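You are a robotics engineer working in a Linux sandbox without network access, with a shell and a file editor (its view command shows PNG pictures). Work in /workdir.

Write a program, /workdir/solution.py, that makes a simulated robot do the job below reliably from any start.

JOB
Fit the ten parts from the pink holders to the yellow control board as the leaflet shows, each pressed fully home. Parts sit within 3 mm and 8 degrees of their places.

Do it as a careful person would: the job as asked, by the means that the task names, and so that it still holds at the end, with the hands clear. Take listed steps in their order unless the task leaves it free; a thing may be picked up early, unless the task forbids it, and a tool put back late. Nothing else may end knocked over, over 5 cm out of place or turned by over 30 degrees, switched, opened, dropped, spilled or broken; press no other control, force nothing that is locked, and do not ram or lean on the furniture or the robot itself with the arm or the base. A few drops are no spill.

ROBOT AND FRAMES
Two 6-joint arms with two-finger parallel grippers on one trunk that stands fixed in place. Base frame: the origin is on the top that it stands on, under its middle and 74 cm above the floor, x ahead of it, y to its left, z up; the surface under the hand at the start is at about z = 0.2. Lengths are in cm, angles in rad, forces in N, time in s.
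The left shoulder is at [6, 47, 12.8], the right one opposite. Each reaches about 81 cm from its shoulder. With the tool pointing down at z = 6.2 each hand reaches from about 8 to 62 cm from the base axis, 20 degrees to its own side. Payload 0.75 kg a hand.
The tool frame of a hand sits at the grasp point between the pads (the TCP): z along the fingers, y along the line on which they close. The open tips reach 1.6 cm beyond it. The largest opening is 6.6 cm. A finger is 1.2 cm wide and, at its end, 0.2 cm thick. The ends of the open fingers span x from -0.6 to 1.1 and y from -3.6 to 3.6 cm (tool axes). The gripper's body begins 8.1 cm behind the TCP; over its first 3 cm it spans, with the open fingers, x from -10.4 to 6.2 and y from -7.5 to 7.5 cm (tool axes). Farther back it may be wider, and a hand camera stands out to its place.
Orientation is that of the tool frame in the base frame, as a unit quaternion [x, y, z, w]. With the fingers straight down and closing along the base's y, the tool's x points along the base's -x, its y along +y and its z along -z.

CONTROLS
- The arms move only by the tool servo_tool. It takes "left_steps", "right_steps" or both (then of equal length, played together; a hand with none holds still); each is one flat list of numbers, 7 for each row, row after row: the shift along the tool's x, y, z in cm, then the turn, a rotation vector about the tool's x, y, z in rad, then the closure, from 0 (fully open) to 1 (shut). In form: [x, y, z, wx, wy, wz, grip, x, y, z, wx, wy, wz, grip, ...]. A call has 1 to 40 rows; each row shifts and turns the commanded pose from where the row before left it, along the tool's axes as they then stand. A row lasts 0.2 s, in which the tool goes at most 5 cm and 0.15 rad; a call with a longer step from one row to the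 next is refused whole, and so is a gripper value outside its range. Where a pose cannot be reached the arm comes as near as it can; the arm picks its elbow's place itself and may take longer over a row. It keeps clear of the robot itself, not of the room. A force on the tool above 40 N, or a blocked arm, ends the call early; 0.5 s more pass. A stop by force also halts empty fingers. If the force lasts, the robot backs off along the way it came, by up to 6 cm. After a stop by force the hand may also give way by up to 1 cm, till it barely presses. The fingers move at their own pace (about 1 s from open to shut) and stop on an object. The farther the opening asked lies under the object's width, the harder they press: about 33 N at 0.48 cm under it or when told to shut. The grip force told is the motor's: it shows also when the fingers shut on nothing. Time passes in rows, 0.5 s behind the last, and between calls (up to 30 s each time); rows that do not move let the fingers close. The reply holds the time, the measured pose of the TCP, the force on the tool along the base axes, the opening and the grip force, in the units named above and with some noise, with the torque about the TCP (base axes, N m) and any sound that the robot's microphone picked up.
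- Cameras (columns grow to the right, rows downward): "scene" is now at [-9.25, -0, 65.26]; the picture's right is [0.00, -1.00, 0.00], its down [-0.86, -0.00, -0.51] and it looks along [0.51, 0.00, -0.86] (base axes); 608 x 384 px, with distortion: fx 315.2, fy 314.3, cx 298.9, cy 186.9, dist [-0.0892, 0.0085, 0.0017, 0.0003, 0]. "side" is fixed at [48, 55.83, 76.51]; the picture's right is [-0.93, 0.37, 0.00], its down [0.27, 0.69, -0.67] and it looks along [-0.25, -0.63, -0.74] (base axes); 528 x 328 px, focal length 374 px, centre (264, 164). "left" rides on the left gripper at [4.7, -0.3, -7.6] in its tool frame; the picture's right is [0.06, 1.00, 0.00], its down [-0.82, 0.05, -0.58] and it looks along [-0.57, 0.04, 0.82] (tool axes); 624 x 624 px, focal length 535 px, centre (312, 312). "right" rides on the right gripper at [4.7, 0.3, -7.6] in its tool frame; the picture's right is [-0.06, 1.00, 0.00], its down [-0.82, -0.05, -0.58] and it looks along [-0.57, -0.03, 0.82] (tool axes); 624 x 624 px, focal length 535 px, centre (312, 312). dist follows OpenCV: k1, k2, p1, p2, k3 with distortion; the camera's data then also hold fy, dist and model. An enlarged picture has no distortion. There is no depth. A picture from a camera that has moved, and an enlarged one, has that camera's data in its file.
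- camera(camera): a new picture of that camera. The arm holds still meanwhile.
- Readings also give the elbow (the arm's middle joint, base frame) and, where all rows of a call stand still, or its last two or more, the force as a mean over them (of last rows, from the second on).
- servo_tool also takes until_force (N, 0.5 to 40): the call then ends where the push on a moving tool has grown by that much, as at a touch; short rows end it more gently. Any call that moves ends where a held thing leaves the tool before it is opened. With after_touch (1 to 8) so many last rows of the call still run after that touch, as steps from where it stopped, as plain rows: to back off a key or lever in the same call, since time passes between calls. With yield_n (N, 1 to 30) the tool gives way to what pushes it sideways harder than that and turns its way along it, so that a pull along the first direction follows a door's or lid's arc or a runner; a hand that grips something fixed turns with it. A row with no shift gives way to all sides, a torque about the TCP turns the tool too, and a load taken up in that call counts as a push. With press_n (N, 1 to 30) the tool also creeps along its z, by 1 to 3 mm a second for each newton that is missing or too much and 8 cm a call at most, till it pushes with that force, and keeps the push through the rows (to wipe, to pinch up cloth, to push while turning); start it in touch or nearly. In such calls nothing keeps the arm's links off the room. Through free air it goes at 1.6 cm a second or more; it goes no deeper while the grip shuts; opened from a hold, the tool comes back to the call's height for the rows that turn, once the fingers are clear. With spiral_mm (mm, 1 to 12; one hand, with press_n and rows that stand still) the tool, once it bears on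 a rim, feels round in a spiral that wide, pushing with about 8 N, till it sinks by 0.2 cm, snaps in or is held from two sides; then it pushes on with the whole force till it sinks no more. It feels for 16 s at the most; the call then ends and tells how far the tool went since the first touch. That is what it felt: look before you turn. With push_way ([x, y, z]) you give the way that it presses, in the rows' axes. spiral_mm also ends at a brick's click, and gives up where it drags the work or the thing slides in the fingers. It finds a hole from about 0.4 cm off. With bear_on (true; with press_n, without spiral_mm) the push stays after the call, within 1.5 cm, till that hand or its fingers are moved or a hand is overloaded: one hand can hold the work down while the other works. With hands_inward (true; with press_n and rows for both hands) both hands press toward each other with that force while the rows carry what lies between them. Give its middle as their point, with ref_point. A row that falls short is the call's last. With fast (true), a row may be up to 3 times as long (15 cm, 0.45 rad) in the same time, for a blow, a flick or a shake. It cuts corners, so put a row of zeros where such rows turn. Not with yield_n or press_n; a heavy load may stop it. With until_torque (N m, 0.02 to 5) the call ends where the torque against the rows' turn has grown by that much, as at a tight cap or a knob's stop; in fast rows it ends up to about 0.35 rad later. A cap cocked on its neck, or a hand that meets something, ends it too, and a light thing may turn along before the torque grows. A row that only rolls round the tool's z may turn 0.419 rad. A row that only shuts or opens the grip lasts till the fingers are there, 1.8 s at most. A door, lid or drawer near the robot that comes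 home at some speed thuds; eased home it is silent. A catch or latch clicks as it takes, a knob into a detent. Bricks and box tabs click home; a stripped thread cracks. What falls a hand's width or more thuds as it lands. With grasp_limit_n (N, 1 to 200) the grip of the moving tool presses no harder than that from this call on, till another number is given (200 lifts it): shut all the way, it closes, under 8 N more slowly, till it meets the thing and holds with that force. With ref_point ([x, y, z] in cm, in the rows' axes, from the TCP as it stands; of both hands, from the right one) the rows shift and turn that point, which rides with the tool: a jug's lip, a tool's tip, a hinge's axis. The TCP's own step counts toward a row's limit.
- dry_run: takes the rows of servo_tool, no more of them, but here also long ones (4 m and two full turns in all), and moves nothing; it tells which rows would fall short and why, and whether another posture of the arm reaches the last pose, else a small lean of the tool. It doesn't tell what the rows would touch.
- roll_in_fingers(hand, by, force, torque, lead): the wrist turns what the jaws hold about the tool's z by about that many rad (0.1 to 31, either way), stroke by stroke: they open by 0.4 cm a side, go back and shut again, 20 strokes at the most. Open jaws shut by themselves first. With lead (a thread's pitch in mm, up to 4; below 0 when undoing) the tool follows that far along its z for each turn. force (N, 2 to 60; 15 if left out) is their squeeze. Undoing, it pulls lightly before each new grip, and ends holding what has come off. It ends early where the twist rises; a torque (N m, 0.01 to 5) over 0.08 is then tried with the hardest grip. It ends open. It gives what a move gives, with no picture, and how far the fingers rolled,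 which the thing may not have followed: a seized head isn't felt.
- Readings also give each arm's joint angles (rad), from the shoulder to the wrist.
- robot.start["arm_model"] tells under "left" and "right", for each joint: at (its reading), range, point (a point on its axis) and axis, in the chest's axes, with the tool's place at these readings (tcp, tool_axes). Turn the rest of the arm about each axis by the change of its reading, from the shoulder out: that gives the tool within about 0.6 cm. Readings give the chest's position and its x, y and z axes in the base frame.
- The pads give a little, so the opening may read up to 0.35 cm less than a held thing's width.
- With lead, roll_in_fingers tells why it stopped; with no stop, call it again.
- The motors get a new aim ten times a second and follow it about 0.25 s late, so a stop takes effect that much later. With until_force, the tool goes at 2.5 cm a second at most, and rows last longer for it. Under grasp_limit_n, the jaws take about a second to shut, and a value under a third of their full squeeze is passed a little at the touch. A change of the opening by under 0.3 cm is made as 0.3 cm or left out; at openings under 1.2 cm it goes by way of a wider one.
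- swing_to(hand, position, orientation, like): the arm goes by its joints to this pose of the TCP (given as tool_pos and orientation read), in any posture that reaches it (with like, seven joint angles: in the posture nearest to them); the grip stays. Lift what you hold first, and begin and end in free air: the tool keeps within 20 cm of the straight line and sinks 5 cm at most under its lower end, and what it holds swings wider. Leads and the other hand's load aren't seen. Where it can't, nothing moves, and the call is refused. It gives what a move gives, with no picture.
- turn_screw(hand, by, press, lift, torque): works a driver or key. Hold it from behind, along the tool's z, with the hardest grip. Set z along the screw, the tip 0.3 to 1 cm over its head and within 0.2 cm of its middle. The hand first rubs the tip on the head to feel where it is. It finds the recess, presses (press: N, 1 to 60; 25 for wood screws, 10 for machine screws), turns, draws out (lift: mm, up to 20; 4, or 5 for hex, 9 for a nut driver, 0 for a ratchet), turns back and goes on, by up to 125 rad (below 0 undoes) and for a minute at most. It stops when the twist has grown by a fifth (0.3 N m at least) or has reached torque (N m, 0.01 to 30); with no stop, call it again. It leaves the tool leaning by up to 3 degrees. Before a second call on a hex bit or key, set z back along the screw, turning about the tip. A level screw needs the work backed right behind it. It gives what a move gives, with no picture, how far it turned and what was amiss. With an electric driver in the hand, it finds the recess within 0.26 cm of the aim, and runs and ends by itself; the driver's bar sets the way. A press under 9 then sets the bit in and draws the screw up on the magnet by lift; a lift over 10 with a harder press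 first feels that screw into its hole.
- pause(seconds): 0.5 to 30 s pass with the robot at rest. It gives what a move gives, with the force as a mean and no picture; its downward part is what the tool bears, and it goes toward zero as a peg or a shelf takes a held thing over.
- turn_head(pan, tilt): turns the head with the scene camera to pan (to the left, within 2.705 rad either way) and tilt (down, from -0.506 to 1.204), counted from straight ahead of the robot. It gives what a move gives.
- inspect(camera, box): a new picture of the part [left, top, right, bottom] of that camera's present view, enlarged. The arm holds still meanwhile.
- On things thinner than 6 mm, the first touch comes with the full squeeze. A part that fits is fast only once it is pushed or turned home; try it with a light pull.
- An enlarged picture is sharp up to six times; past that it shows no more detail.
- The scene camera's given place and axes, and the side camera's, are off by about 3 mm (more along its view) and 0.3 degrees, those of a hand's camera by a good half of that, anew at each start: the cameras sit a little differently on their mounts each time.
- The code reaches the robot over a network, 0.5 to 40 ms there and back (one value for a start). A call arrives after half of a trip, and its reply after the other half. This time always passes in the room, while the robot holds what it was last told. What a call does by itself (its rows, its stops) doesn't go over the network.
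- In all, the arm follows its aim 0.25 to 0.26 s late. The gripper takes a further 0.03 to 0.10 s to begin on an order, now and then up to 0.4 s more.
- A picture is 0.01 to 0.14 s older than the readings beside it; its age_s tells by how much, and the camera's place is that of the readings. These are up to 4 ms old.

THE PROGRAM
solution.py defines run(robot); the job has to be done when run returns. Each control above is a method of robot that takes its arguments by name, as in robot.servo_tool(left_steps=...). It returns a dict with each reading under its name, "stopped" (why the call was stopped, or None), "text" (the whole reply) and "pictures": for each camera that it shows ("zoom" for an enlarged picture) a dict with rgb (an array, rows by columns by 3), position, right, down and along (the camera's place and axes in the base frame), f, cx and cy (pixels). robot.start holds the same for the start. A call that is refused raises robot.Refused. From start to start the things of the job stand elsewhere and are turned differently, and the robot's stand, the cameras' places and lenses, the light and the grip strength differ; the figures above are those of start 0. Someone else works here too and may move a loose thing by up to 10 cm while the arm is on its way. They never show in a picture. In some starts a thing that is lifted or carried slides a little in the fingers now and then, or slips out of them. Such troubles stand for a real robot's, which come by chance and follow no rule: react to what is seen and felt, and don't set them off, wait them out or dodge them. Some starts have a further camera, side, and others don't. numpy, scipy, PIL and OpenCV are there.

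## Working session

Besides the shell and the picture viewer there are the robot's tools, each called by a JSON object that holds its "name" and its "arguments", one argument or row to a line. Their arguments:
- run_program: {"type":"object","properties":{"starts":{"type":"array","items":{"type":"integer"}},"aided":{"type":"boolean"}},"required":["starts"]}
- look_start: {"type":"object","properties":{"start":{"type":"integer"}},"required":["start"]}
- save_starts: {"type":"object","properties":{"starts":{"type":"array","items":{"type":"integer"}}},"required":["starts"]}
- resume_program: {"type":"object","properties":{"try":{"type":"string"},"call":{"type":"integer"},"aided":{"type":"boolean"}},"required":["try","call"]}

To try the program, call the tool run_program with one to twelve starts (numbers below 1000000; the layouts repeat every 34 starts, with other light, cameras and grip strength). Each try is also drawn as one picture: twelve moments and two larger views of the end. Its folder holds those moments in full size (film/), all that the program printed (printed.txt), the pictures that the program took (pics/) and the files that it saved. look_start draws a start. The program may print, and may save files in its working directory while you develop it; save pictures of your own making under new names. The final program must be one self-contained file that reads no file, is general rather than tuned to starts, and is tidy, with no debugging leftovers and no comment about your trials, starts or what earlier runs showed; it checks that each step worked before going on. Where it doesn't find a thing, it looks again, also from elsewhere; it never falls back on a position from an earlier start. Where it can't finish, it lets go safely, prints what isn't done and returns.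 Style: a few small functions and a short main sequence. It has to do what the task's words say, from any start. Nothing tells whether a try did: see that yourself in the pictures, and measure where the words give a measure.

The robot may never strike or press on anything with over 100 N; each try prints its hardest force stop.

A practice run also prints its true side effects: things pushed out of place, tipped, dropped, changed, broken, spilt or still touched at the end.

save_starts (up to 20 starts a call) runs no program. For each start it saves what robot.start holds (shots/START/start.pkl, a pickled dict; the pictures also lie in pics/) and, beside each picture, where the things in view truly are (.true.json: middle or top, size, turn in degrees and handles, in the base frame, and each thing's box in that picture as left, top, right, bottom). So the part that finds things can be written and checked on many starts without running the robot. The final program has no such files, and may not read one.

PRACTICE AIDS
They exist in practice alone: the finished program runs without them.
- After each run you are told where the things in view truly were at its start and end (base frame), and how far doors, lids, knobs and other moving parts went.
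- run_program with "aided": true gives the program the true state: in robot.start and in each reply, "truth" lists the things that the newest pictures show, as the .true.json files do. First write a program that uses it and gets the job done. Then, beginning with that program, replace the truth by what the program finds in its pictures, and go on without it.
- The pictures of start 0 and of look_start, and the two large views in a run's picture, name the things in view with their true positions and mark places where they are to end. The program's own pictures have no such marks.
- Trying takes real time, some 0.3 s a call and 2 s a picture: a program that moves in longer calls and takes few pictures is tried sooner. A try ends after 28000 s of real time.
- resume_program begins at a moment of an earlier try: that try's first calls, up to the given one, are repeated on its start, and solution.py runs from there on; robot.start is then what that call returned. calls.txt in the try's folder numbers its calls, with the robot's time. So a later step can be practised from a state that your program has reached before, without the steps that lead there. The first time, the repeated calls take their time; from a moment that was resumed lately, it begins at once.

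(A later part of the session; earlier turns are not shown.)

{"name": "run_program", "arguments": {
  "starts": [105,106,107,108,109,110,113,114,115,116,117,118],
  "aided": false
}}

```text
start 105: the program ran to its end; ended at 1335 s after 893 calls; force stops 0; side effects: none; picture: runs/040_start105/film.png
truly, at the start (base frame, cm): blue plug-in relay middle [40.1, 0.2, 1.5], turned -13.0 degrees; blue plug-in relay middle [42.4, 28.4, 1.5], turned -90.0 degrees; green controller card middle [28.5, -26.2, 3.2], turned -78.0 degrees; green blade fuse middle [40.9, -12.1, 0.6], turned -90.0 degrees; red blade fuse middle [42.3, -26.8, 0.6], turned -174.0 degrees; orange blade fuse middle [38.0, 13.8, 0.6], turned -30.0 degrees; green terminal plug middle [40.1, 5.7, 0.9], turned -28.0 degrees; grey terminal plug middle [32.4, 16.0, 0.9], turned -11.0 degrees; red display module middle [15.5, -14.3, 1.1], turned -108.0 degrees; black knob middle [39.2, -18.7, 1.0], turned -88.0 degrees; pink parts holder middle [23.3, -27.4, 1.4], turned -78.0 degrees; control board leaflet middle [55.8, -0.4, 13.4], turned -95.0 degrees; pink parts holder middle [28.5, 23.2, 1.1], turned -93.0 degrees; brass thumb nut middle [23.4, 32.2, 0.9], turned 90.0 degrees; ferrite bar middle [30.5, 41.0, 0.7], turned -94.0 degrees; copper secondary coil middle [21.6, 41.0, 1.2], turned -86.0 degrees
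truly, at the end (base frame, cm): blue plug-in relay middle [31.2, 5.8, 4.7], turned -90.0 degrees; blue plug-in relay middle [31.1, 0.2, 4.7], turned -90.0 degrees; green controller card middle [31.4, -7.8, 5.1], turned -90.0 degrees; green blade fuse middle [26.7, 5.8, 4.6], turned -90.0 degrees; red blade fuse middle [26.7, 0.2, 4.6], turned -90.0 degrees; orange blade fuse middle [26.8, -5.4, 4.6], turned 90.0 degrees; green terminal plug middle [22.5, 5.6, 4.2], turned -90.0 degrees; grey terminal plug middle [22.5, 0.2, 4.2], turned -90.0 degrees; red display module middle [22.5, -6.0, 4.0], turned -90.0 degrees; black knob middle [26.4, -10.8, 4.7], turned -149.0 degrees; brass thumb nut middle [23.4, 32.2, 0.9], turned 90.0 degrees; copper secondary coil middle [21.6, 41.0, 1.2], turned -86.0 degrees; ferrite bar middle [30.5, 41.0, 0.7], turned -94.0 degrees; pink parts holder middle [23.0, -27.5, 1.4], turned -78.0 degrees; pink parts holder middle [28.5, 23.3, 1.1], turned -93.0 degrees; transformer foot plate middle [23.0, 55.0, 4.2], turned -90.0 degrees
All ten parts are fitted.

start 106: the program ran to its end; ended at 1325 s after 861 calls; force stops 0; side effects: none; picture: runs/040_start106/film.png
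truly, at the start (base frame, cm): blue plug-in relay middle [36.5, -5.7, 1.6], turned 0.0 degrees; blue plug-in relay middle [17.0, 24.9, 1.5], turned 178.0 degrees; green controller card middle [37.4, -27.8, 3.2], turned -101.0 degrees; green blade fuse middle [43.4, 15.1, 0.6], turned 79.0 degrees; red blade fuse middle [16.8, -22.7, 0.6], turned 131.0 degrees; orange blade fuse middle [14.8, -2.1, 0.4], turned -115.0 degrees; green terminal plug middle [37.6, 12.7, 0.9], turned 64.0 degrees; grey terminal plug middle [42.3, 25.7, 0.9], turned 152.0 degrees; red display module middle [17.1, -9.2, 1.2], turned 140.0 degrees; black knob middle [28.6, -30.5, 2.8], turned -123.0 degrees; pink parts holder middle [32.1, -26.8, 1.4], turned -101.0 degrees; pink parts holder middle [29.8, 21.4, 1.1], turned -101.0 degrees; control board leaflet middle [53.7, -10.1, 13.4], turned -88.0 degrees; brass thumb nut middle [23.4, 32.2, 0.9], turned 90.0 degrees; ferrite bar middle [30.5, 41.0, 0.7], turned -94.0 degrees; copper secondary coil middle [21.6, 41.0, 1.2], turned -86.0 degrees
truly, at the end (base frame, cm): blue plug-in relay middle [31.1, 5.8, 4.7], turned -90.0 degrees; blue plug-in relay middle [31.1, 0.2, 4.7], turned -90.0 degrees; green controller card middle [31.4, -7.8, 5.1], turned -90.0 degrees; green blade fuse middle [26.7, 5.8, 4.6], turned 90.0 degrees; red blade fuse middle [26.7, 0.2, 4.6], turned -90.0 degrees; orange blade fuse middle [26.8, -5.4, 4.6], turned 90.0 degrees; green terminal plug middle [22.5, 5.6, 4.2], turned -90.0 degrees; grey terminal plug middle [22.5, 0.2, 4.2], turned -90.0 degrees; red display module middle [22.5, -6.0, 4.0], turned -90.0 degrees; black knob middle [26.3, -10.8, 4.7], turned -29.0 degrees; brass thumb nut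 middle [23.4, 32.2, 0.9], turned 90.0 degrees; copper secondary coil middle [21.6, 41.0, 1.2], turned -86.0 degrees; ferrite bar middle [30.5, 41.0, 0.7], turned -94.0 degrees; pink parts holder middle [31.9, -26.8, 1.4], turned -101.0 degrees; pink parts holder middle [29.8, 21.4, 1.1], turned -101.0 degrees; transformer foot plate middle [22.9, 55.0, 4.2], turned -90.0 degrees
All ten parts are fitted.

start 107: the program ran to its end; ended at 1405 s after 895 calls; force stops 0; side effects: none; picture: runs/040_start107/film.png
truly, at the start (base frame, cm): blue plug-in relay middle [40.2, 10.8, 1.5], turned 31.0 degrees; blue plug-in relay middle [18.0, 2.2, 1.5], turned -171.0 degrees; green controller card middle [33.6, -23.9, 3.2], turned -97.0 degrees; green blade fuse middle [18.0, 29.4, 0.6], turned 156.0 degrees; red blade fuse middle [41.5, -15.1, 0.6], turned 58.0 degrees; orange blade fuse middle [42.2, -5.6, 0.6], turned -172.0 degrees; green terminal plug middle [26.0, 15.0, 0.9], turned -89.0 degrees; grey terminal plug middle [19.6, 11.3, 1.2], turned 120.0 degrees; red display module middle [41.5, -26.3, 1.3], turned 15.0 degrees; black knob middle [14.0, -28.7, 1.0], turned -99.0 degrees; control board leaflet middle [56.9, -0.5, 13.4], turned -89.0 degrees; pink parts holder middle [28.2, -23.3, 1.4], turned -97.0 degrees; pink parts holder middle [31.7, 21.8, 1.1], turned -99.0 degrees; brass thumb nut middle [23.4, 32.2, 0.9], turned 90.0 degrees; ferrite bar middle [30.5, 41.0, 0.7], turned -94.0 degrees; copper secondary coil middle [21.6, 41.0, 1.2], turned -86.0 degrees
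truly, at the end (base frame, cm): blue plug-in relay middle [31.1, 0.2, 4.7], turned -90.0 degrees; blue plug-in relay middle [31.1, 5.8, 4.8], turned -89.0 degrees; green controller card middle [31.4, -7.8, 5.1], turned -90.0 degrees; green blade fuse middle [26.7, 5.8, 4.6], turned 90.0 degrees; red blade fuse middle [26.8, 0.2, 4.6], turned -90.0 degrees; orange blade fuse middle [26.7, -5.4, 4.7], turned -90.0 degrees; green terminal plug middle [22.6, 5.6, 4.2], turned -90.0 degrees; grey terminal plug middle [22.5, 0.2, 4.2], turned -90.0 degrees; red display module middle [22.5, -6.0, 4.0], turned -90.0 degrees; black knob middle [26.4, -10.8, 4.7], turned -69.0 degrees; brass thumb nut middle [23.4, 32.2, 0.9], turned 90.0 degrees; copper secondary coil middle [21.6, 41.0, 1.2], turned -86.0 degrees; ferrite bar middle [30.5, 41.0, 0.7], turned -94.0 degrees; pink parts holder middle [28.1, -23.5, 1.4], turned -97.0 degrees; pink parts holder middle [31.7, 21.8, 1.1], turned -99.0 degrees; transformer foot plate middle [23.0, 55.0, 4.2], turned -90.0 degrees
All ten parts are fitted.

start 108: the program ran to its end; ended at 1636 s after 1016 calls; force stops 0; side effects: none; picture: runs/040_start108/film.png
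truly, at the start (base frame, cm): blue plug-in relay middle [23.0, 11.0, 1.8], turned 90.0 degrees; blue plug-in relay middle [41.5, 16.3, 1.5], turned 134.0 degrees; green controller card middle [37.1, -28.5, 3.2], turned -104.0 degrees; green blade fuse middle [16.9, -0.7, 0.6], turned 150.0 degrees; red blade fuse middle [42.7, -12.0, 0.6], turned -97.0 degrees; orange blade fuse middle [51.5, 22.5, 0.6], turned -80.0 degrees; green terminal plug middle [17.3, 23.3, 0.9], turned 50.0 degrees; grey terminal plug middle [41.0, 3.5, 0.9], turned 160.0 degrees; red display module middle [40.5, -6.0, 1.1], turned 147.0 degrees; black knob middle [22.6, -27.9, 1.1], turned 74.0 degrees; pink parts holder middle [28.5, 19.5, 1.1], turned -90.0 degrees; pink parts holder middle [31.8, -27.2, 1.4], turned -104.0 degrees; control board leaflet middle [56.6, -4.6, 13.4], turned -88.0 degrees; brass thumb nut middle [23.4, 32.2, 0.9], turned 90.0 degrees; ferrite bar middle [30.5, 41.0, 0.7], turned -94.0 degrees; copper secondary coil middle [21.6, 41.0, 1.2], turned -86.0 degrees
truly, at the end (base frame, cm): blue plug-in relay middle [31.2, 0.2, 4.7], turned -90.0 degrees; blue plug-in relay middle [31.1, 5.8, 4.7], turned -90.0 degrees; green controller card middle [31.4, -7.8, 5.1], turned -90.0 degrees; green blade fuse middle [26.8, 5.8, 4.6], turned 90.0 degrees; red blade fuse middle [26.7, 0.2, 4.6], turned -90.0 degrees; orange blade fuse middle [26.8, -5.4, 4.6], turned 90.0 degrees; green terminal plug middle [22.5, 5.6, 4.2], turned -90.0 degrees; grey terminal plug middle [22.5, 0.2, 4.2], turned -90.0 degrees; red display module middle [22.5, -6.0, 4.0], turned -90.0 degrees; black knob middle [26.4, -10.8, 4.7], turned -20.0 degrees; brass thumb nut middle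 [23.4, 32.2, 0.9], turned 90.0 degrees; copper secondary coil middle [21.6, 41.0, 1.2], turned -86.0 degrees; pink parts holder middle [31.9, -27.2, 1.4], turned -104.0 degrees; ferrite bar middle [30.5, 41.0, 0.7], turned -94.0 degrees; pink parts holder middle [28.5, 19.5, 1.1], turned -90.0 degrees; transformer foot plate middle [23.0, 55.0, 4.2], turned -90.0 degrees
Setback: the orange fuse has to be taken anew from the table
Setback: the knob has to be taken anew from the table
All ten parts are fitted.

start 109: the program ran to its end; ended at 1666 s after 1078 calls; force stops 1, the hardest at 41 N; side effects: none; picture: runs/040_start109/film.png
truly, at the start (base frame, cm): blue plug-in relay middle [51.3, 21.1, 1.5], turned 78.0 degrees; blue plug-in relay middle [39.9, 5.9, 1.9], turned 58.0 degrees; green controller card middle [42.8, -29.5, 3.2], turned -87.0 degrees; green blade fuse middle [24.1, -5.3, 1.0], turned -179.0 degrees; red blade fuse middle [22.9, -28.5, 0.6], turned 136.0 degrees; orange blade fuse middle [20.2, 1.2, 0.4], turned 97.0 degrees; green terminal plug middle [22.0, -15.2, 0.9], turned -97.0 degrees; grey terminal plug middle [42.3, -0.9, 0.9], turned 176.0 degrees; red display module middle [44.8, -7.6, 1.2], turned 180.0 degrees; black knob middle [40.8, -20.9, 1.1], turned -178.0 degrees; pink parts holder middle [33.4, 14.5, 1.1], turned -90.0 degrees; pink parts holder middle [37.4, -29.8, 1.4], turned -87.0 degrees; control board leaflet middle [60.9, -6.6, 13.4], turned -95.0 degrees; brass thumb nut middle [28.4, 27.2, 0.9], turned 90.0 degrees; ferrite bar middle [35.4, 36.0, 0.7], turned -94.0 degrees; copper secondary coil middle [26.6, 36.0, 1.2], turned -86.0 degrees
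truly, at the end (base frame, cm): blue plug-in relay middle [36.2, -4.8, 4.7], turned -90.0 degrees; blue plug-in relay middle [36.1, 0.8, 4.7], turned -90.0 degrees; green controller card middle [36.4, -12.8, 5.1], turned -90.0 degrees; green blade fuse middle [31.8, 0.8, 4.6], turned -90.0 degrees; red blade fuse middle [31.8, -4.8, 4.6], turned 90.0 degrees; orange blade fuse middle [31.8, -10.4, 4.6], turned 90.0 degrees; green terminal plug middle [27.6, 0.6, 4.2], turned -90.0 degrees; grey terminal plug middle [27.5, -4.8, 4.2], turned -90.0 degrees; red display module middle [27.6, -11.0, 4.0], turned -90.0 degrees; black knob middle [31.4, -15.8, 4.7], turned -72.0 degrees; copper secondary coil middle [26.6, 36.0, 1.2], turned -86.0 degrees; pink parts holder middle [37.2, -29.9, 1.4], turned -88.0 degrees; brass thumb nut middle [28.4, 27.2, 0.9], turned 90.0 degrees; ferrite bar middle [35.4, 36.0, 0.7], turned -94.0 degrees; transformer foot plate middle [27.9, 50.0, 4.2], turned -90.0 degrees; steel clamp yoke middle [37.4, 50.0, 0.7], turned -88.0 degrees
Setback: lost sight of the grey plug
Setback: the knob has to be taken anew from the table
All ten parts are fitted.

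start 110: the program ran to its end; ended at 1460 s after 919 calls; force stops 0; side effects: none; picture: runs/040_start110/film.png
truly, at the start (base frame, cm): blue plug-in relay middle [16.7, 22.3, 1.5], turned 168.0 degrees; blue plug-in relay middle [37.4, -0.8, 1.5], turned -160.0 degrees; green controller card middle [33.9, -23.5, 3.2], turned -90.0 degrees; green blade fuse middle [41.3, 18.7, 0.6], turned -133.0 degrees; red blade fuse middle [40.9, -17.9, 0.6], turned -109.0 degrees; orange blade fuse middle [39.4, 10.0, 0.6], turned 10.0 degrees; green terminal plug middle [18.1, 10.8, 0.9], turned -55.0 degrees; grey terminal plug middle [16.6, -3.3, 0.8], turned 24.0 degrees; red display module middle [15.3, -18.4, 1.2], turned -45.0 degrees; black knob middle [36.9, -11.3, 1.0], turned -61.0 degrees; pink parts holder middle [28.5, -23.5, 1.4], turned -90.0 degrees; pink parts holder middle [28.4, 19.5, 1.1], turned -90.0 degrees; control board leaflet middle [55.3, -3.1, 13.4], turned -90.0 degrees; brass thumb nut middle [23.4, 32.2, 0.9], turned 90.0 degrees; ferrite bar middle [30.4, 41.0, 0.7], turned -94.0 degrees; copper secondary coil middle [21.6, 41.0, 1.2], turned -86.0 degrees
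truly, at the end (base frame, cm): blue plug-in relay middle [31.2, 0.2, 4.7], turned -90.0 degrees; blue plug-in relay middle [31.1, 5.8, 4.7], turned -91.0 degrees; green controller card middle [31.4, -7.8, 5.1], turned -90.0 degrees; green blade fuse middle [26.7, 5.8, 4.6], turned 90.0 degrees; red blade fuse middle [26.7, 0.2, 4.6], turned -90.0 degrees; orange blade fuse middle [26.8, -5.4, 4.6], turned 90.0 degrees; green terminal plug middle [22.6, 5.6, 4.2], turned -90.0 degrees; grey terminal plug middle [22.5, 0.2, 4.2], turned -90.0 degrees; red display module middle [22.5, -6.0, 4.0], turned -90.0 degrees; black knob middle [26.4, -10.8, 4.7], turned 28.0 degrees; copper secondary coil middle [21.6, 41.0, 1.2], turned -86.0 degrees; brass thumb nut middle [23.4, 32.2, 0.9], turned 90.0 degrees; ferrite bar middle [30.4, 41.0, 0.7], turned -94.0 degrees; pink parts holder middle [28.5, -23.5, 1.4], turned -90.0 degrees; pink parts holder middle [28.4, 19.5, 1.1], turned -90.0 degrees; transformer foot plate middle [22.9, 55.0, 4.2], turned -90.0 degrees
All ten parts are fitted.

start 113: the program ran to its end; ended at 1459 s after 928 calls; force stops 0; side effects: none; picture: runs/040_start113/film.png
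truly, at the start (base frame, cm): blue plug-in relay middle [18.0, 19.3, 1.5], turned 98.0 degrees; blue plug-in relay middle [41.2, -10.7, 1.5], turned -63.0 degrees; green controller card middle [22.1, -24.7, 3.2], turned -72.0 degrees; green blade fuse middle [15.6, -2.4, 0.5], turned 169.0 degrees; red blade fuse middle [36.0, 9.0, 0.8], turned 132.0 degrees; orange blade fuse middle [18.5, 13.6, 0.6], turned -40.0 degrees; green terminal plug middle [41.0, 0.2, 0.9], turned -36.0 degrees; grey terminal plug middle [40.3, 19.3, 0.9], turned 132.0 degrees; red display module middle [37.3, -22.6, 1.3], turned 177.0 degrees; black knob middle [35.3, -15.0, 1.0], turned -64.0 degrees; pink parts holder middle [30.7, 20.1, 1.1], turned -91.0 degrees; pink parts holder middle [16.9, -26.3, 1.4], turned -72.0 degrees; control board leaflet middle [57.3, -5.7, 13.4], turned -93.0 degrees; brass thumb nut middle [23.4, 32.2, 0.9], turned 90.0 degrees; ferrite bar middle [30.5, 41.0, 0.7], turned -94.0 degrees; copper secondary coil middle [21.6, 41.0, 1.2], turned -86.0 degrees
truly, at the end (base frame, cm): blue plug-in relay middle [31.2, 0.2, 4.7], turned -89.0 degrees; blue plug-in relay middle [31.2, 5.8, 4.7], turned -90.0 degrees; green controller card middle [31.4, -7.8, 5.1], turned -90.0 degrees; green blade fuse middle [26.7, 5.8, 4.6], turned -90.0 degrees; red blade fuse middle [26.7, 0.2, 4.6], turned -90.0 degrees; orange blade fuse middle [26.8, -5.4, 4.6], turned 90.0 degrees; green terminal plug middle [22.6, 5.6, 4.2], turned -90.0 degrees; grey terminal plug middle [22.5, 0.2, 4.2], turned -90.0 degrees; red display module middle [22.5, -6.0, 4.0], turned -90.0 degrees; black knob middle [26.3, -10.8, 4.7], turned 63.0 degrees; brass thumb nut middle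 [23.4, 32.2, 0.9], turned 90.0 degrees; copper secondary coil middle [21.6, 41.0, 1.2], turned -86.0 degrees; ferrite bar middle [30.5, 41.0, 0.7], turned -94.0 degrees; pink parts holder middle [16.7, -26.5, 1.4], turned -72.0 degrees; pink parts holder middle [30.6, 20.1, 1.1], turned -91.0 degrees; transformer foot plate middle [23.0, 55.0, 4.2], turned -90.0 degrees
Setback: lost sight of the orange fuse
All ten parts are fitted.

start 114: the program ran to its end; ended at 1319 s after 871 calls; force stops 0; side effects: none; picture: runs/040_start114/film.png
truly, at the start (base frame, cm): blue plug-in relay middle [45.6, 16.1, 1.5], turned 160.0 degrees; blue plug-in relay middle [21.7, 8.3, 1.5], turned -179.0 degrees; green controller card middle [34.1, -29.8, 3.2], turned -57.0 degrees; green blade fuse middle [47.4, -6.8, 0.6], turned 19.0 degrees; red blade fuse middle [41.0, -9.0, 0.8], turned -113.0 degrees; orange blade fuse middle [41.1, 26.5, 0.6], turned 171.0 degrees; green terminal plug middle [42.3, 1.5, 0.9], turned -8.0 degrees; grey terminal plug middle [47.2, 8.9, 0.9], turned 91.0 degrees; red display module middle [42.9, -20.2, 1.3], turned -113.0 degrees; black knob middle [46.3, -31.9, 1.0], turned 140.0 degrees; pink parts holder middle [33.5, 14.5, 1.1], turned -90.0 degrees; pink parts holder middle [29.6, -32.7, 1.4], turned -57.0 degrees; brass thumb nut middle [28.4, 27.2, 0.9], turned 90.0 degrees; control board leaflet middle [63.3, -1.6, 13.4], turned -89.0 degrees; ferrite bar middle [35.5, 36.0, 0.7], turned -94.0 degrees; copper secondary coil middle [26.6, 36.0, 1.2], turned -86.0 degrees
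truly, at the end (base frame, cm): blue plug-in relay middle [36.2, -4.8, 4.7], turned -91.0 degrees; blue plug-in relay middle [36.2, 0.8, 4.7], turned -90.0 degrees; green controller card middle [36.4, -12.8, 5.1], turned -90.0 degrees; green blade fuse middle [31.8, 0.8, 4.6], turned -90.0 degrees; red blade fuse middle [31.7, -4.8, 4.6], turned -90.0 degrees; orange blade fuse middle [31.8, -10.4, 4.6], turned 90.0 degrees; green terminal plug middle [27.5, 0.6, 4.2], turned -90.0 degrees; grey terminal plug middle [27.5, -4.8, 4.2], turned -90.0 degrees; red display module middle [27.5, -11.0, 4.0], turned -90.0 degrees; black knob middle [31.3, -15.8, 4.7], turned -99.0 degrees; pink parts holder middle [29.4, -32.8, 1.4], turned -57.0 degrees; copper secondary coil middle [26.6, 36.0, 1.2], turned -86.0 degrees; brass thumb nut middle [28.4, 27.2, 0.9], turned 90.0 degrees; ferrite bar middle [35.5, 36.0, 0.7], turned -94.0 degrees; transformer foot plate middle [28.0, 50.0, 4.2], turned -90.0 degrees; steel clamp yoke middle [37.5, 50.0, 0.7], turned -88.0 degrees
All ten parts are fitted.

start 115: the program ran to its end; ended at 1327 s after 891 calls; force stops 0; side effects: none; picture: runs/040_start115/film.png
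truly, at the start (base frame, cm): blue plug-in relay middle [46.6, 24.4, 1.5], turned -20.0 degrees; blue plug-in relay middle [14.4, 15.4, 1.3], turned 27.0 degrees; green controller card middle [29.9, -30.9, 3.2], turned -122.0 degrees; green blade fuse middle [40.6, -3.2, 0.6], turned -128.0 degrees; red blade fuse middle [41.5, -10.1, 0.6], turned 131.0 degrees; orange blade fuse middle [40.7, 9.4, 0.6], turned 21.0 degrees; green terminal plug middle [39.7, 15.4, 0.9], turned -75.0 degrees; grey terminal plug middle [17.8, 5.7, 0.9], turned 49.0 degrees; red display module middle [17.2, -0.4, 1.2], turned 118.0 degrees; black knob middle [41.8, -14.7, 1.0], turned 163.0 degrees; pink parts holder middle [28.5, 19.5, 1.1], turned -90.0 degrees; pink parts holder middle [25.3, -28.0, 1.4], turned -122.0 degrees; brass thumb nut middle [23.4, 32.2, 0.9], turned 90.0 degrees; control board leaflet middle [57.5, -6.7, 13.4], turned -89.0 degrees; ferrite bar middle [30.5, 41.0, 0.7], turned -94.0 degrees; copper secondary coil middle [21.6, 41.0, 1.2], turned -86.0 degrees
truly, at the end (base frame, cm): blue plug-in relay middle [31.2, 5.8, 4.8], turned -90.0 degrees; blue plug-in relay middle [31.2, 0.2, 4.7], turned -90.0 degrees; green controller card middle [31.4, -7.8, 5.1], turned -90.0 degrees; green blade fuse middle [26.7, 5.8, 4.6], turned -90.0 degrees; red blade fuse middle [26.8, 0.2, 4.6], turned 90.0 degrees; orange blade fuse middle [26.8, -5.4, 4.6], turned 90.0 degrees; green terminal plug middle [22.5, 5.6, 4.2], turned -90.0 degrees; grey terminal plug middle [22.5, 0.2, 4.2], turned -90.0 degrees; red display module middle [22.5, -6.0, 4.1], turned -90.0 degrees; black knob middle [26.3, -10.8, 4.7], turned 106.0 degrees; brass thumb nut middle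 [23.4, 32.2, 0.9], turned 90.0 degrees; copper secondary coil middle [21.6, 41.0, 1.2], turned -86.0 degrees; pink parts holder middle [25.2, -28.1, 1.4], turned -123.0 degrees; ferrite bar middle [30.5, 41.0, 0.7], turned -94.0 degrees; pink parts holder middle [28.5, 19.5, 1.1], turned -90.0 degrees; transformer foot plate middle [23.0, 55.0, 4.2], turned -90.0 degrees
All ten parts are fitted.

start 116: the program ran to its end; ended at 1711 s after 1065 calls; force stops 1, the hardest at 40 N; side effects: none; picture: runs/040_start116/film.png
truly, at the start (base frame, cm): blue plug-in relay middle [40.0, 6.3, 1.5], turned 113.0 degrees; blue plug-in relay middle [38.8, -11.0, 1.5], turned -77.0 degrees; green controller card middle [37.2, -21.7, 3.2], turned -77.0 degrees; green blade fuse middle [42.1, 20.0, 0.6], turned -173.0 degrees; red blade fuse middle [16.8, -22.9, 0.5], turned -88.0 degrees; orange blade fuse middle [9.3, 14.2, 0.4], turned -110.0 degrees; green terminal plug middle [15.2, 3.3, 0.7], turned -167.0 degrees; grey terminal plug middle [36.7, 7.6, 1.4], turned 114.0 degrees; red display module middle [20.2, -32.9, 1.1], turned 38.0 degrees; black knob middle [15.0, -10.4, 1.0], turned -87.0 degrees; transformer leaflet middle [53.8, 55.0, 13.4], turned -90.0 degrees; steel clamp yoke middle [32.4, 55.0, 0.7], turned -88.0 degrees; ferrite bar middle [30.4, 41.0, 0.7], turned -94.0 degrees; copper secondary coil middle [21.6, 41.0, 1.2], turned -86.0 degrees; transformer foot plate middle [22.9, 55.0, 4.2], turned -90.0 degrees; brass thumb nut middle [23.4, 32.2, 0.9], turned 90.0 degrees
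truly, at the end (base frame, cm): blue plug-in relay middle [31.2, 0.2, 4.7], turned -90.0 degrees; blue plug-in relay middle [31.2, 5.8, 4.7], turned -89.0 degrees; green controller card middle [31.4, -7.8, 5.1], turned -90.0 degrees; green blade fuse middle [26.8, 5.8, 4.6], turned 90.0 degrees; red blade fuse middle [26.7, 0.2, 4.6], turned -90.0 degrees; orange blade fuse middle [26.8, -5.4, 4.6], turned 90.0 degrees; green terminal plug middle [22.6, 5.6, 4.2], turned -90.0 degrees; grey terminal plug middle [22.5, 0.2, 4.2], turned -90.0 degrees; red display module middle [22.6, -6.0, 4.0], turned -90.0 degrees; black knob middle [26.4, -10.8, 4.7], turned 73.0 degrees; brass thumb nut middle [23.4, 32.2, 0.9], turned 90.0 degrees; copper secondary coil middle [21.6, 41.0, 1.2], turned -86.0 degrees; ferrite bar middle [30.4, 41.0, 0.7], turned -94.0 degrees; pink parts holder middle [31.8, -23.0, 1.4], turned -77.0 degrees; pink parts holder middle [28.4, 19.5, 1.1], turned -90.0 degrees; transformer foot plate middle [22.9, 55.0, 4.2], turned -90.0 degrees
Setback: the display is not where it seemed to be
Setback: the right arm met something
While clearing the hands: the right arm was held up
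Setback: the right arm met something
While clearing the hands: the right arm was held up
All ten parts are fitted.

start 117: the program ran to its end; ended at 1369 s after 907 calls; force stops 0; side effects: none; picture: runs/040_start117/film.png
truly, at the start (base frame, cm): blue plug-in relay middle [40.2, 27.1, 1.5], turned -97.0 degrees; blue plug-in relay middle [38.7, 5.0, 1.5], turned 9.0 degrees; green controller card middle [33.8, -23.5, 3.2], turned -90.0 degrees; green blade fuse middle [16.7, -4.2, 0.5], turned 7.0 degrees; red blade fuse middle [41.3, -20.7, 0.6], turned 2.0 degrees; orange blade fuse middle [37.6, -5.0, 0.6], turned -64.0 degrees; green terminal plug middle [39.7, 10.5, 0.9], turned 162.0 degrees; grey terminal plug middle [18.7, 21.2, 0.9], turned 25.0 degrees; red display module middle [15.9, -20.7, 1.0], turned -147.0 degrees; black knob middle [39.2, -13.7, 1.0], turned 5.0 degrees; pink parts holder middle [28.5, -23.5, 1.4], turned -90.0 degrees; pink parts holder middle [30.7, 17.6, 1.1], turned -91.0 degrees; control board leaflet middle [54.8, 3.7, 13.4], turned -88.0 degrees; brass thumb nut middle [23.4, 32.2, 0.9], turned 90.0 degrees; ferrite bar middle [30.5, 41.0, 0.7], turned -94.0 degrees; copper secondary coil middle [21.6, 41.0, 1.2], turned -86.0 degrees
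truly, at the end (base frame, cm): blue plug-in relay middle [31.2, 0.2, 4.7], turned -91.0 degrees; blue plug-in relay middle [31.1, 5.8, 4.7], turned -90.0 degrees; green controller card middle [31.4, -7.8, 5.1], turned -90.0 degrees; green blade fuse middle [26.8, 5.8, 4.6], turned -90.0 degrees; red blade fuse middle [26.8, 0.2, 4.6], turned -90.0 degrees; orange blade fuse middle [26.7, -5.4, 4.6], turned -90.0 degrees; green terminal plug middle [22.6, 5.6, 4.2], turned -90.0 degrees; grey terminal plug middle [22.5, 0.2, 4.2], turned -90.0 degrees; red display module middle [22.5, -6.0, 4.0], turned -90.0 degrees; black knob middle [26.3, -10.8, 4.7], turned -54.0 degrees; copper secondary coil middle [21.6, 41.0, 1.2], turned -86.0 degrees; brass thumb nut middle [23.4, 32.2, 0.9], turned 90.0 degrees; ferrite bar middle [30.5, 41.0, 0.7], turned -94.0 degrees; pink parts holder middle [28.2, -23.6, 1.4], turned -91.0 degrees; transformer foot plate middle [22.9, 55.0, 4.2], turned -90.0 degrees; pink parts holder middle [30.6, 17.6, 1.1], turned -91.0 degrees
All ten parts are fitted.

start 118: the program ran to its end; ended at 1411 s after 896 calls; force stops 1, the hardest at 42 N; side effects: none; picture: runs/040_start118/film.png
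truly, at the start (base frame, cm): blue plug-in relay middle [43.6, 1.2, 1.5], turned -110.0 degrees; blue plug-in relay middle [27.1, 11.2, 1.9], turned 90.0 degrees; green controller card middle [38.8, -29.1, 3.2], turned -116.0 degrees; green blade fuse middle [16.1, 20.3, 0.5], turned 44.0 degrees; red blade fuse middle [37.7, -13.5, 0.6], turned 90.0 degrees; orange blade fuse middle [41.2, 21.2, 0.6], turned 7.0 degrees; green terminal plug middle [41.3, 12.3, 0.9], turned -114.0 degrees; grey terminal plug middle [17.4, 4.7, 0.9], turned -30.0 degrees; red display module middle [18.3, -19.0, 1.2], turned 157.0 degrees; black knob middle [19.5, -32.3, 1.0], turned 10.0 degrees; control board leaflet middle [57.3, 8.7, 13.4], turned -89.0 degrees; pink parts holder middle [28.5, 19.5, 1.1], turned -90.0 degrees; pink parts holder middle [33.9, -26.7, 1.4], turned -116.0 degrees; brass thumb nut middle [23.4, 32.2, 0.9], turned 90.0 degrees; ferrite bar middle [30.5, 41.0, 0.7], turned -94.0 degrees; copper secondary coil middle [21.6, 41.0, 1.2], turned -86.0 degrees
truly, at the end (base frame, cm): blue plug-in relay middle [31.2, 5.8, 4.7], turned -89.0 degrees; blue plug-in relay middle [31.1, 0.2, 4.7], turned -90.0 degrees; green controller card middle [31.4, -7.8, 5.1], turned -90.0 degrees; green blade fuse middle [26.7, 5.8, 4.6], turned -90.0 degrees; red blade fuse middle [26.7, 0.2, 4.6], turned -90.0 degrees; orange blade fuse middle [26.8, -5.4, 4.6], turned 90.0 degrees; green terminal plug middle [22.5, 5.6, 4.2], turned -90.0 degrees; grey terminal plug middle [22.5, 0.2, 4.2], turned -90.0 degrees; red display module middle [22.5, -6.0, 4.0], turned -90.0 degrees; black knob middle [26.3, -10.8, 4.7], turned -157.0 degrees; brass thumb nut middle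 [23.4, 32.2, 0.9], turned 90.0 degrees; copper secondary coil middle [21.6, 41.0, 1.2], turned -86.0 degrees; ferrite bar middle [30.5, 41.0, 0.7], turned -94.0 degrees; pink parts holder middle [33.7, -26.9, 1.4], turned -117.0 degrees; pink parts holder middle [28.5, 19.5, 1.1], turned -90.0 degrees; transformer foot plate middle [23.0, 55.0, 4.2], turned -90.0 degrees
All ten parts are fitted.
```

```bash
cd /workdir
awk '$1>=745 && $1<=990' runs/040_start116/calls.txt | awk '{printf "%s:%d:%s ", $1,$2,substr($4,1,2)} END{print ""}' | fold -w 240 | head -14; grep -v "^[0-9]* [0-9.]* s [a-z_]*$" runs/040_start116/calls.txt | head
```

```text
745:1173:ca 746:1175:se 747:1176:se 748:1177:se 749:1179:se 750:1179:ca 751:1185:se 752:1185:sw 753:1195:se 754:1197:se 755:1197:ca 756:1198:se 757:1204:se 758:1204:ca 759:1204:in 760:1205:se 761:1205:ca 762:1207:se 763:1207:ca 764:1207:in 
765:1208:se 766:1209:se 767:1209:ca 768:1211:se 769:1211:ca 770:1211:in 771:1214:se 772:1214:ca 773:1214:in 774:1215:se 775:1216:se 776:1218:se 777:1219:se 778:1221:se 779:1221:ca 780:1221:in 781:1222:se 782:1228:se 783:1228:sw 784:1232:se 
785:1233:sw 786:1233:in 787:1233:in 788:1233:in 789:1233:in 790:1235:in 791:1236:in 792:1238:in 793:1239:in 794:1243:in 795:1244:in 796:1247:in 797:1257:se 798:1259:se 799:1259:in 800:1264:se 801:1264:in 802:1269:se 803:1269:sw 804:1269:in 
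805:1269:in 806:1269:in 807:1269:in 808:1271:in 809:1272:in 810:1274:in 811:1275:in 812:1284:se 813:1287:se 814:1287:in 815:1292:se 816:1292:in 817:1300:se 818:1302:se 819:1303:se 820:1303:ca 821:1304:se 822:1305:se 823:1306:se 824:1306:se 
825:1307:se 826:1309:se 827:1310:se 828:1315:se 829:1317:se 830:1318:se 831:1319:sw 832:1319:in 833:1319:in 834:1319:in 835:1319:in 836:1320:in 837:1321:in 838:1323:in 839:1323:in 840:1328:se 841:1333:se 842:1333:in 843:1342:se 844:1342:in 
845:1348:se 846:1356:se 847:1357:se 848:1357:ca 849:1358:se 850:1359:se 851:1360:se 852:1361:se 853:1362:se 854:1363:se 855:1365:se 856:1369:se 857:1371:se 858:1372:se 859:1373:sw 860:1373:in 861:1373:in 862:1373:in 863:1373:in 864:1374:in 
865:1376:in 866:1377:in 867:1384:se 868:1389:se 869:1389:in 870:1398:se 871:1398:in 872:1406:se 873:1411:se 874:1412:se 875:1412:ca 876:1413:se 877:1413:ca 878:1415:se 879:1416:se 880:1417:se 881:1418:se 882:1419:se 883:1420:se 884:1420:ca 
885:1426:se 886:1426:ca 887:1427:se 888:1432:se 889:1433:se 890:1433:ca 891:1435:se 892:1435:ca 893:1437:se 894:1438:se 895:1439:se 896:1441:se 897:1441:ca 898:1446:se 899:1447:sw 900:1454:se 901:1454:ca 902:1455:se 903:1460:se 904:1460:ca 
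905:1460:in 906:1462:se 907:1462:ca 908:1463:se 909:1463:ca 910:1464:in 911:1465:se 912:1466:se 913:1466:ca 914:1467:se 915:1468:se 916:1468:ca 917:1470:se 918:1471:se 919:1471:ca 920:1472:se 921:1473:se 922:1473:ca 923:1475:se 924:1476:se 
925:1476:ca 926:1478:se 927:1478:ca 928:1478:in 929:1480:se 930:1480:ca 931:1480:in 932:1482:se 933:1483:se 934:1485:se 935:1486:se 936:1488:se 937:1488:ca 938:1488:in 939:1489:se 940:1490:se 941:1490:ca 942:1491:in 943:1495:se 944:1496:sw 
945:1503:se 946:1505:se 947:1505:ca 948:1506:se 949:1507:se 950:1508:se 951:1509:se 952:1510:se 953:1511:se 954:1513:se 955:1515:se 956:1516:se 957:1517:se 958:1519:se 959:1520:se 960:1522:se 961:1523:se 962:1528:se 963:1528:ca 964:1528:in 
965:1530:se 966:1534:se 967:1535:sw 968:1538:se 969:1539:sw 970:1539:in 971:1539:in 972:1539:in 973:1539:in 974:1540:in 975:1541:in 976:1541:in 977:1542:in 978:1542:in 979:1542:in 980:1543:in 981:1572:se 982:1577:se 983:1577:in 984:1582:se 
985:1582:in 986:1612:se 987:1617:se 988:1618:se 989:1619:se 990:1619:ca 
```

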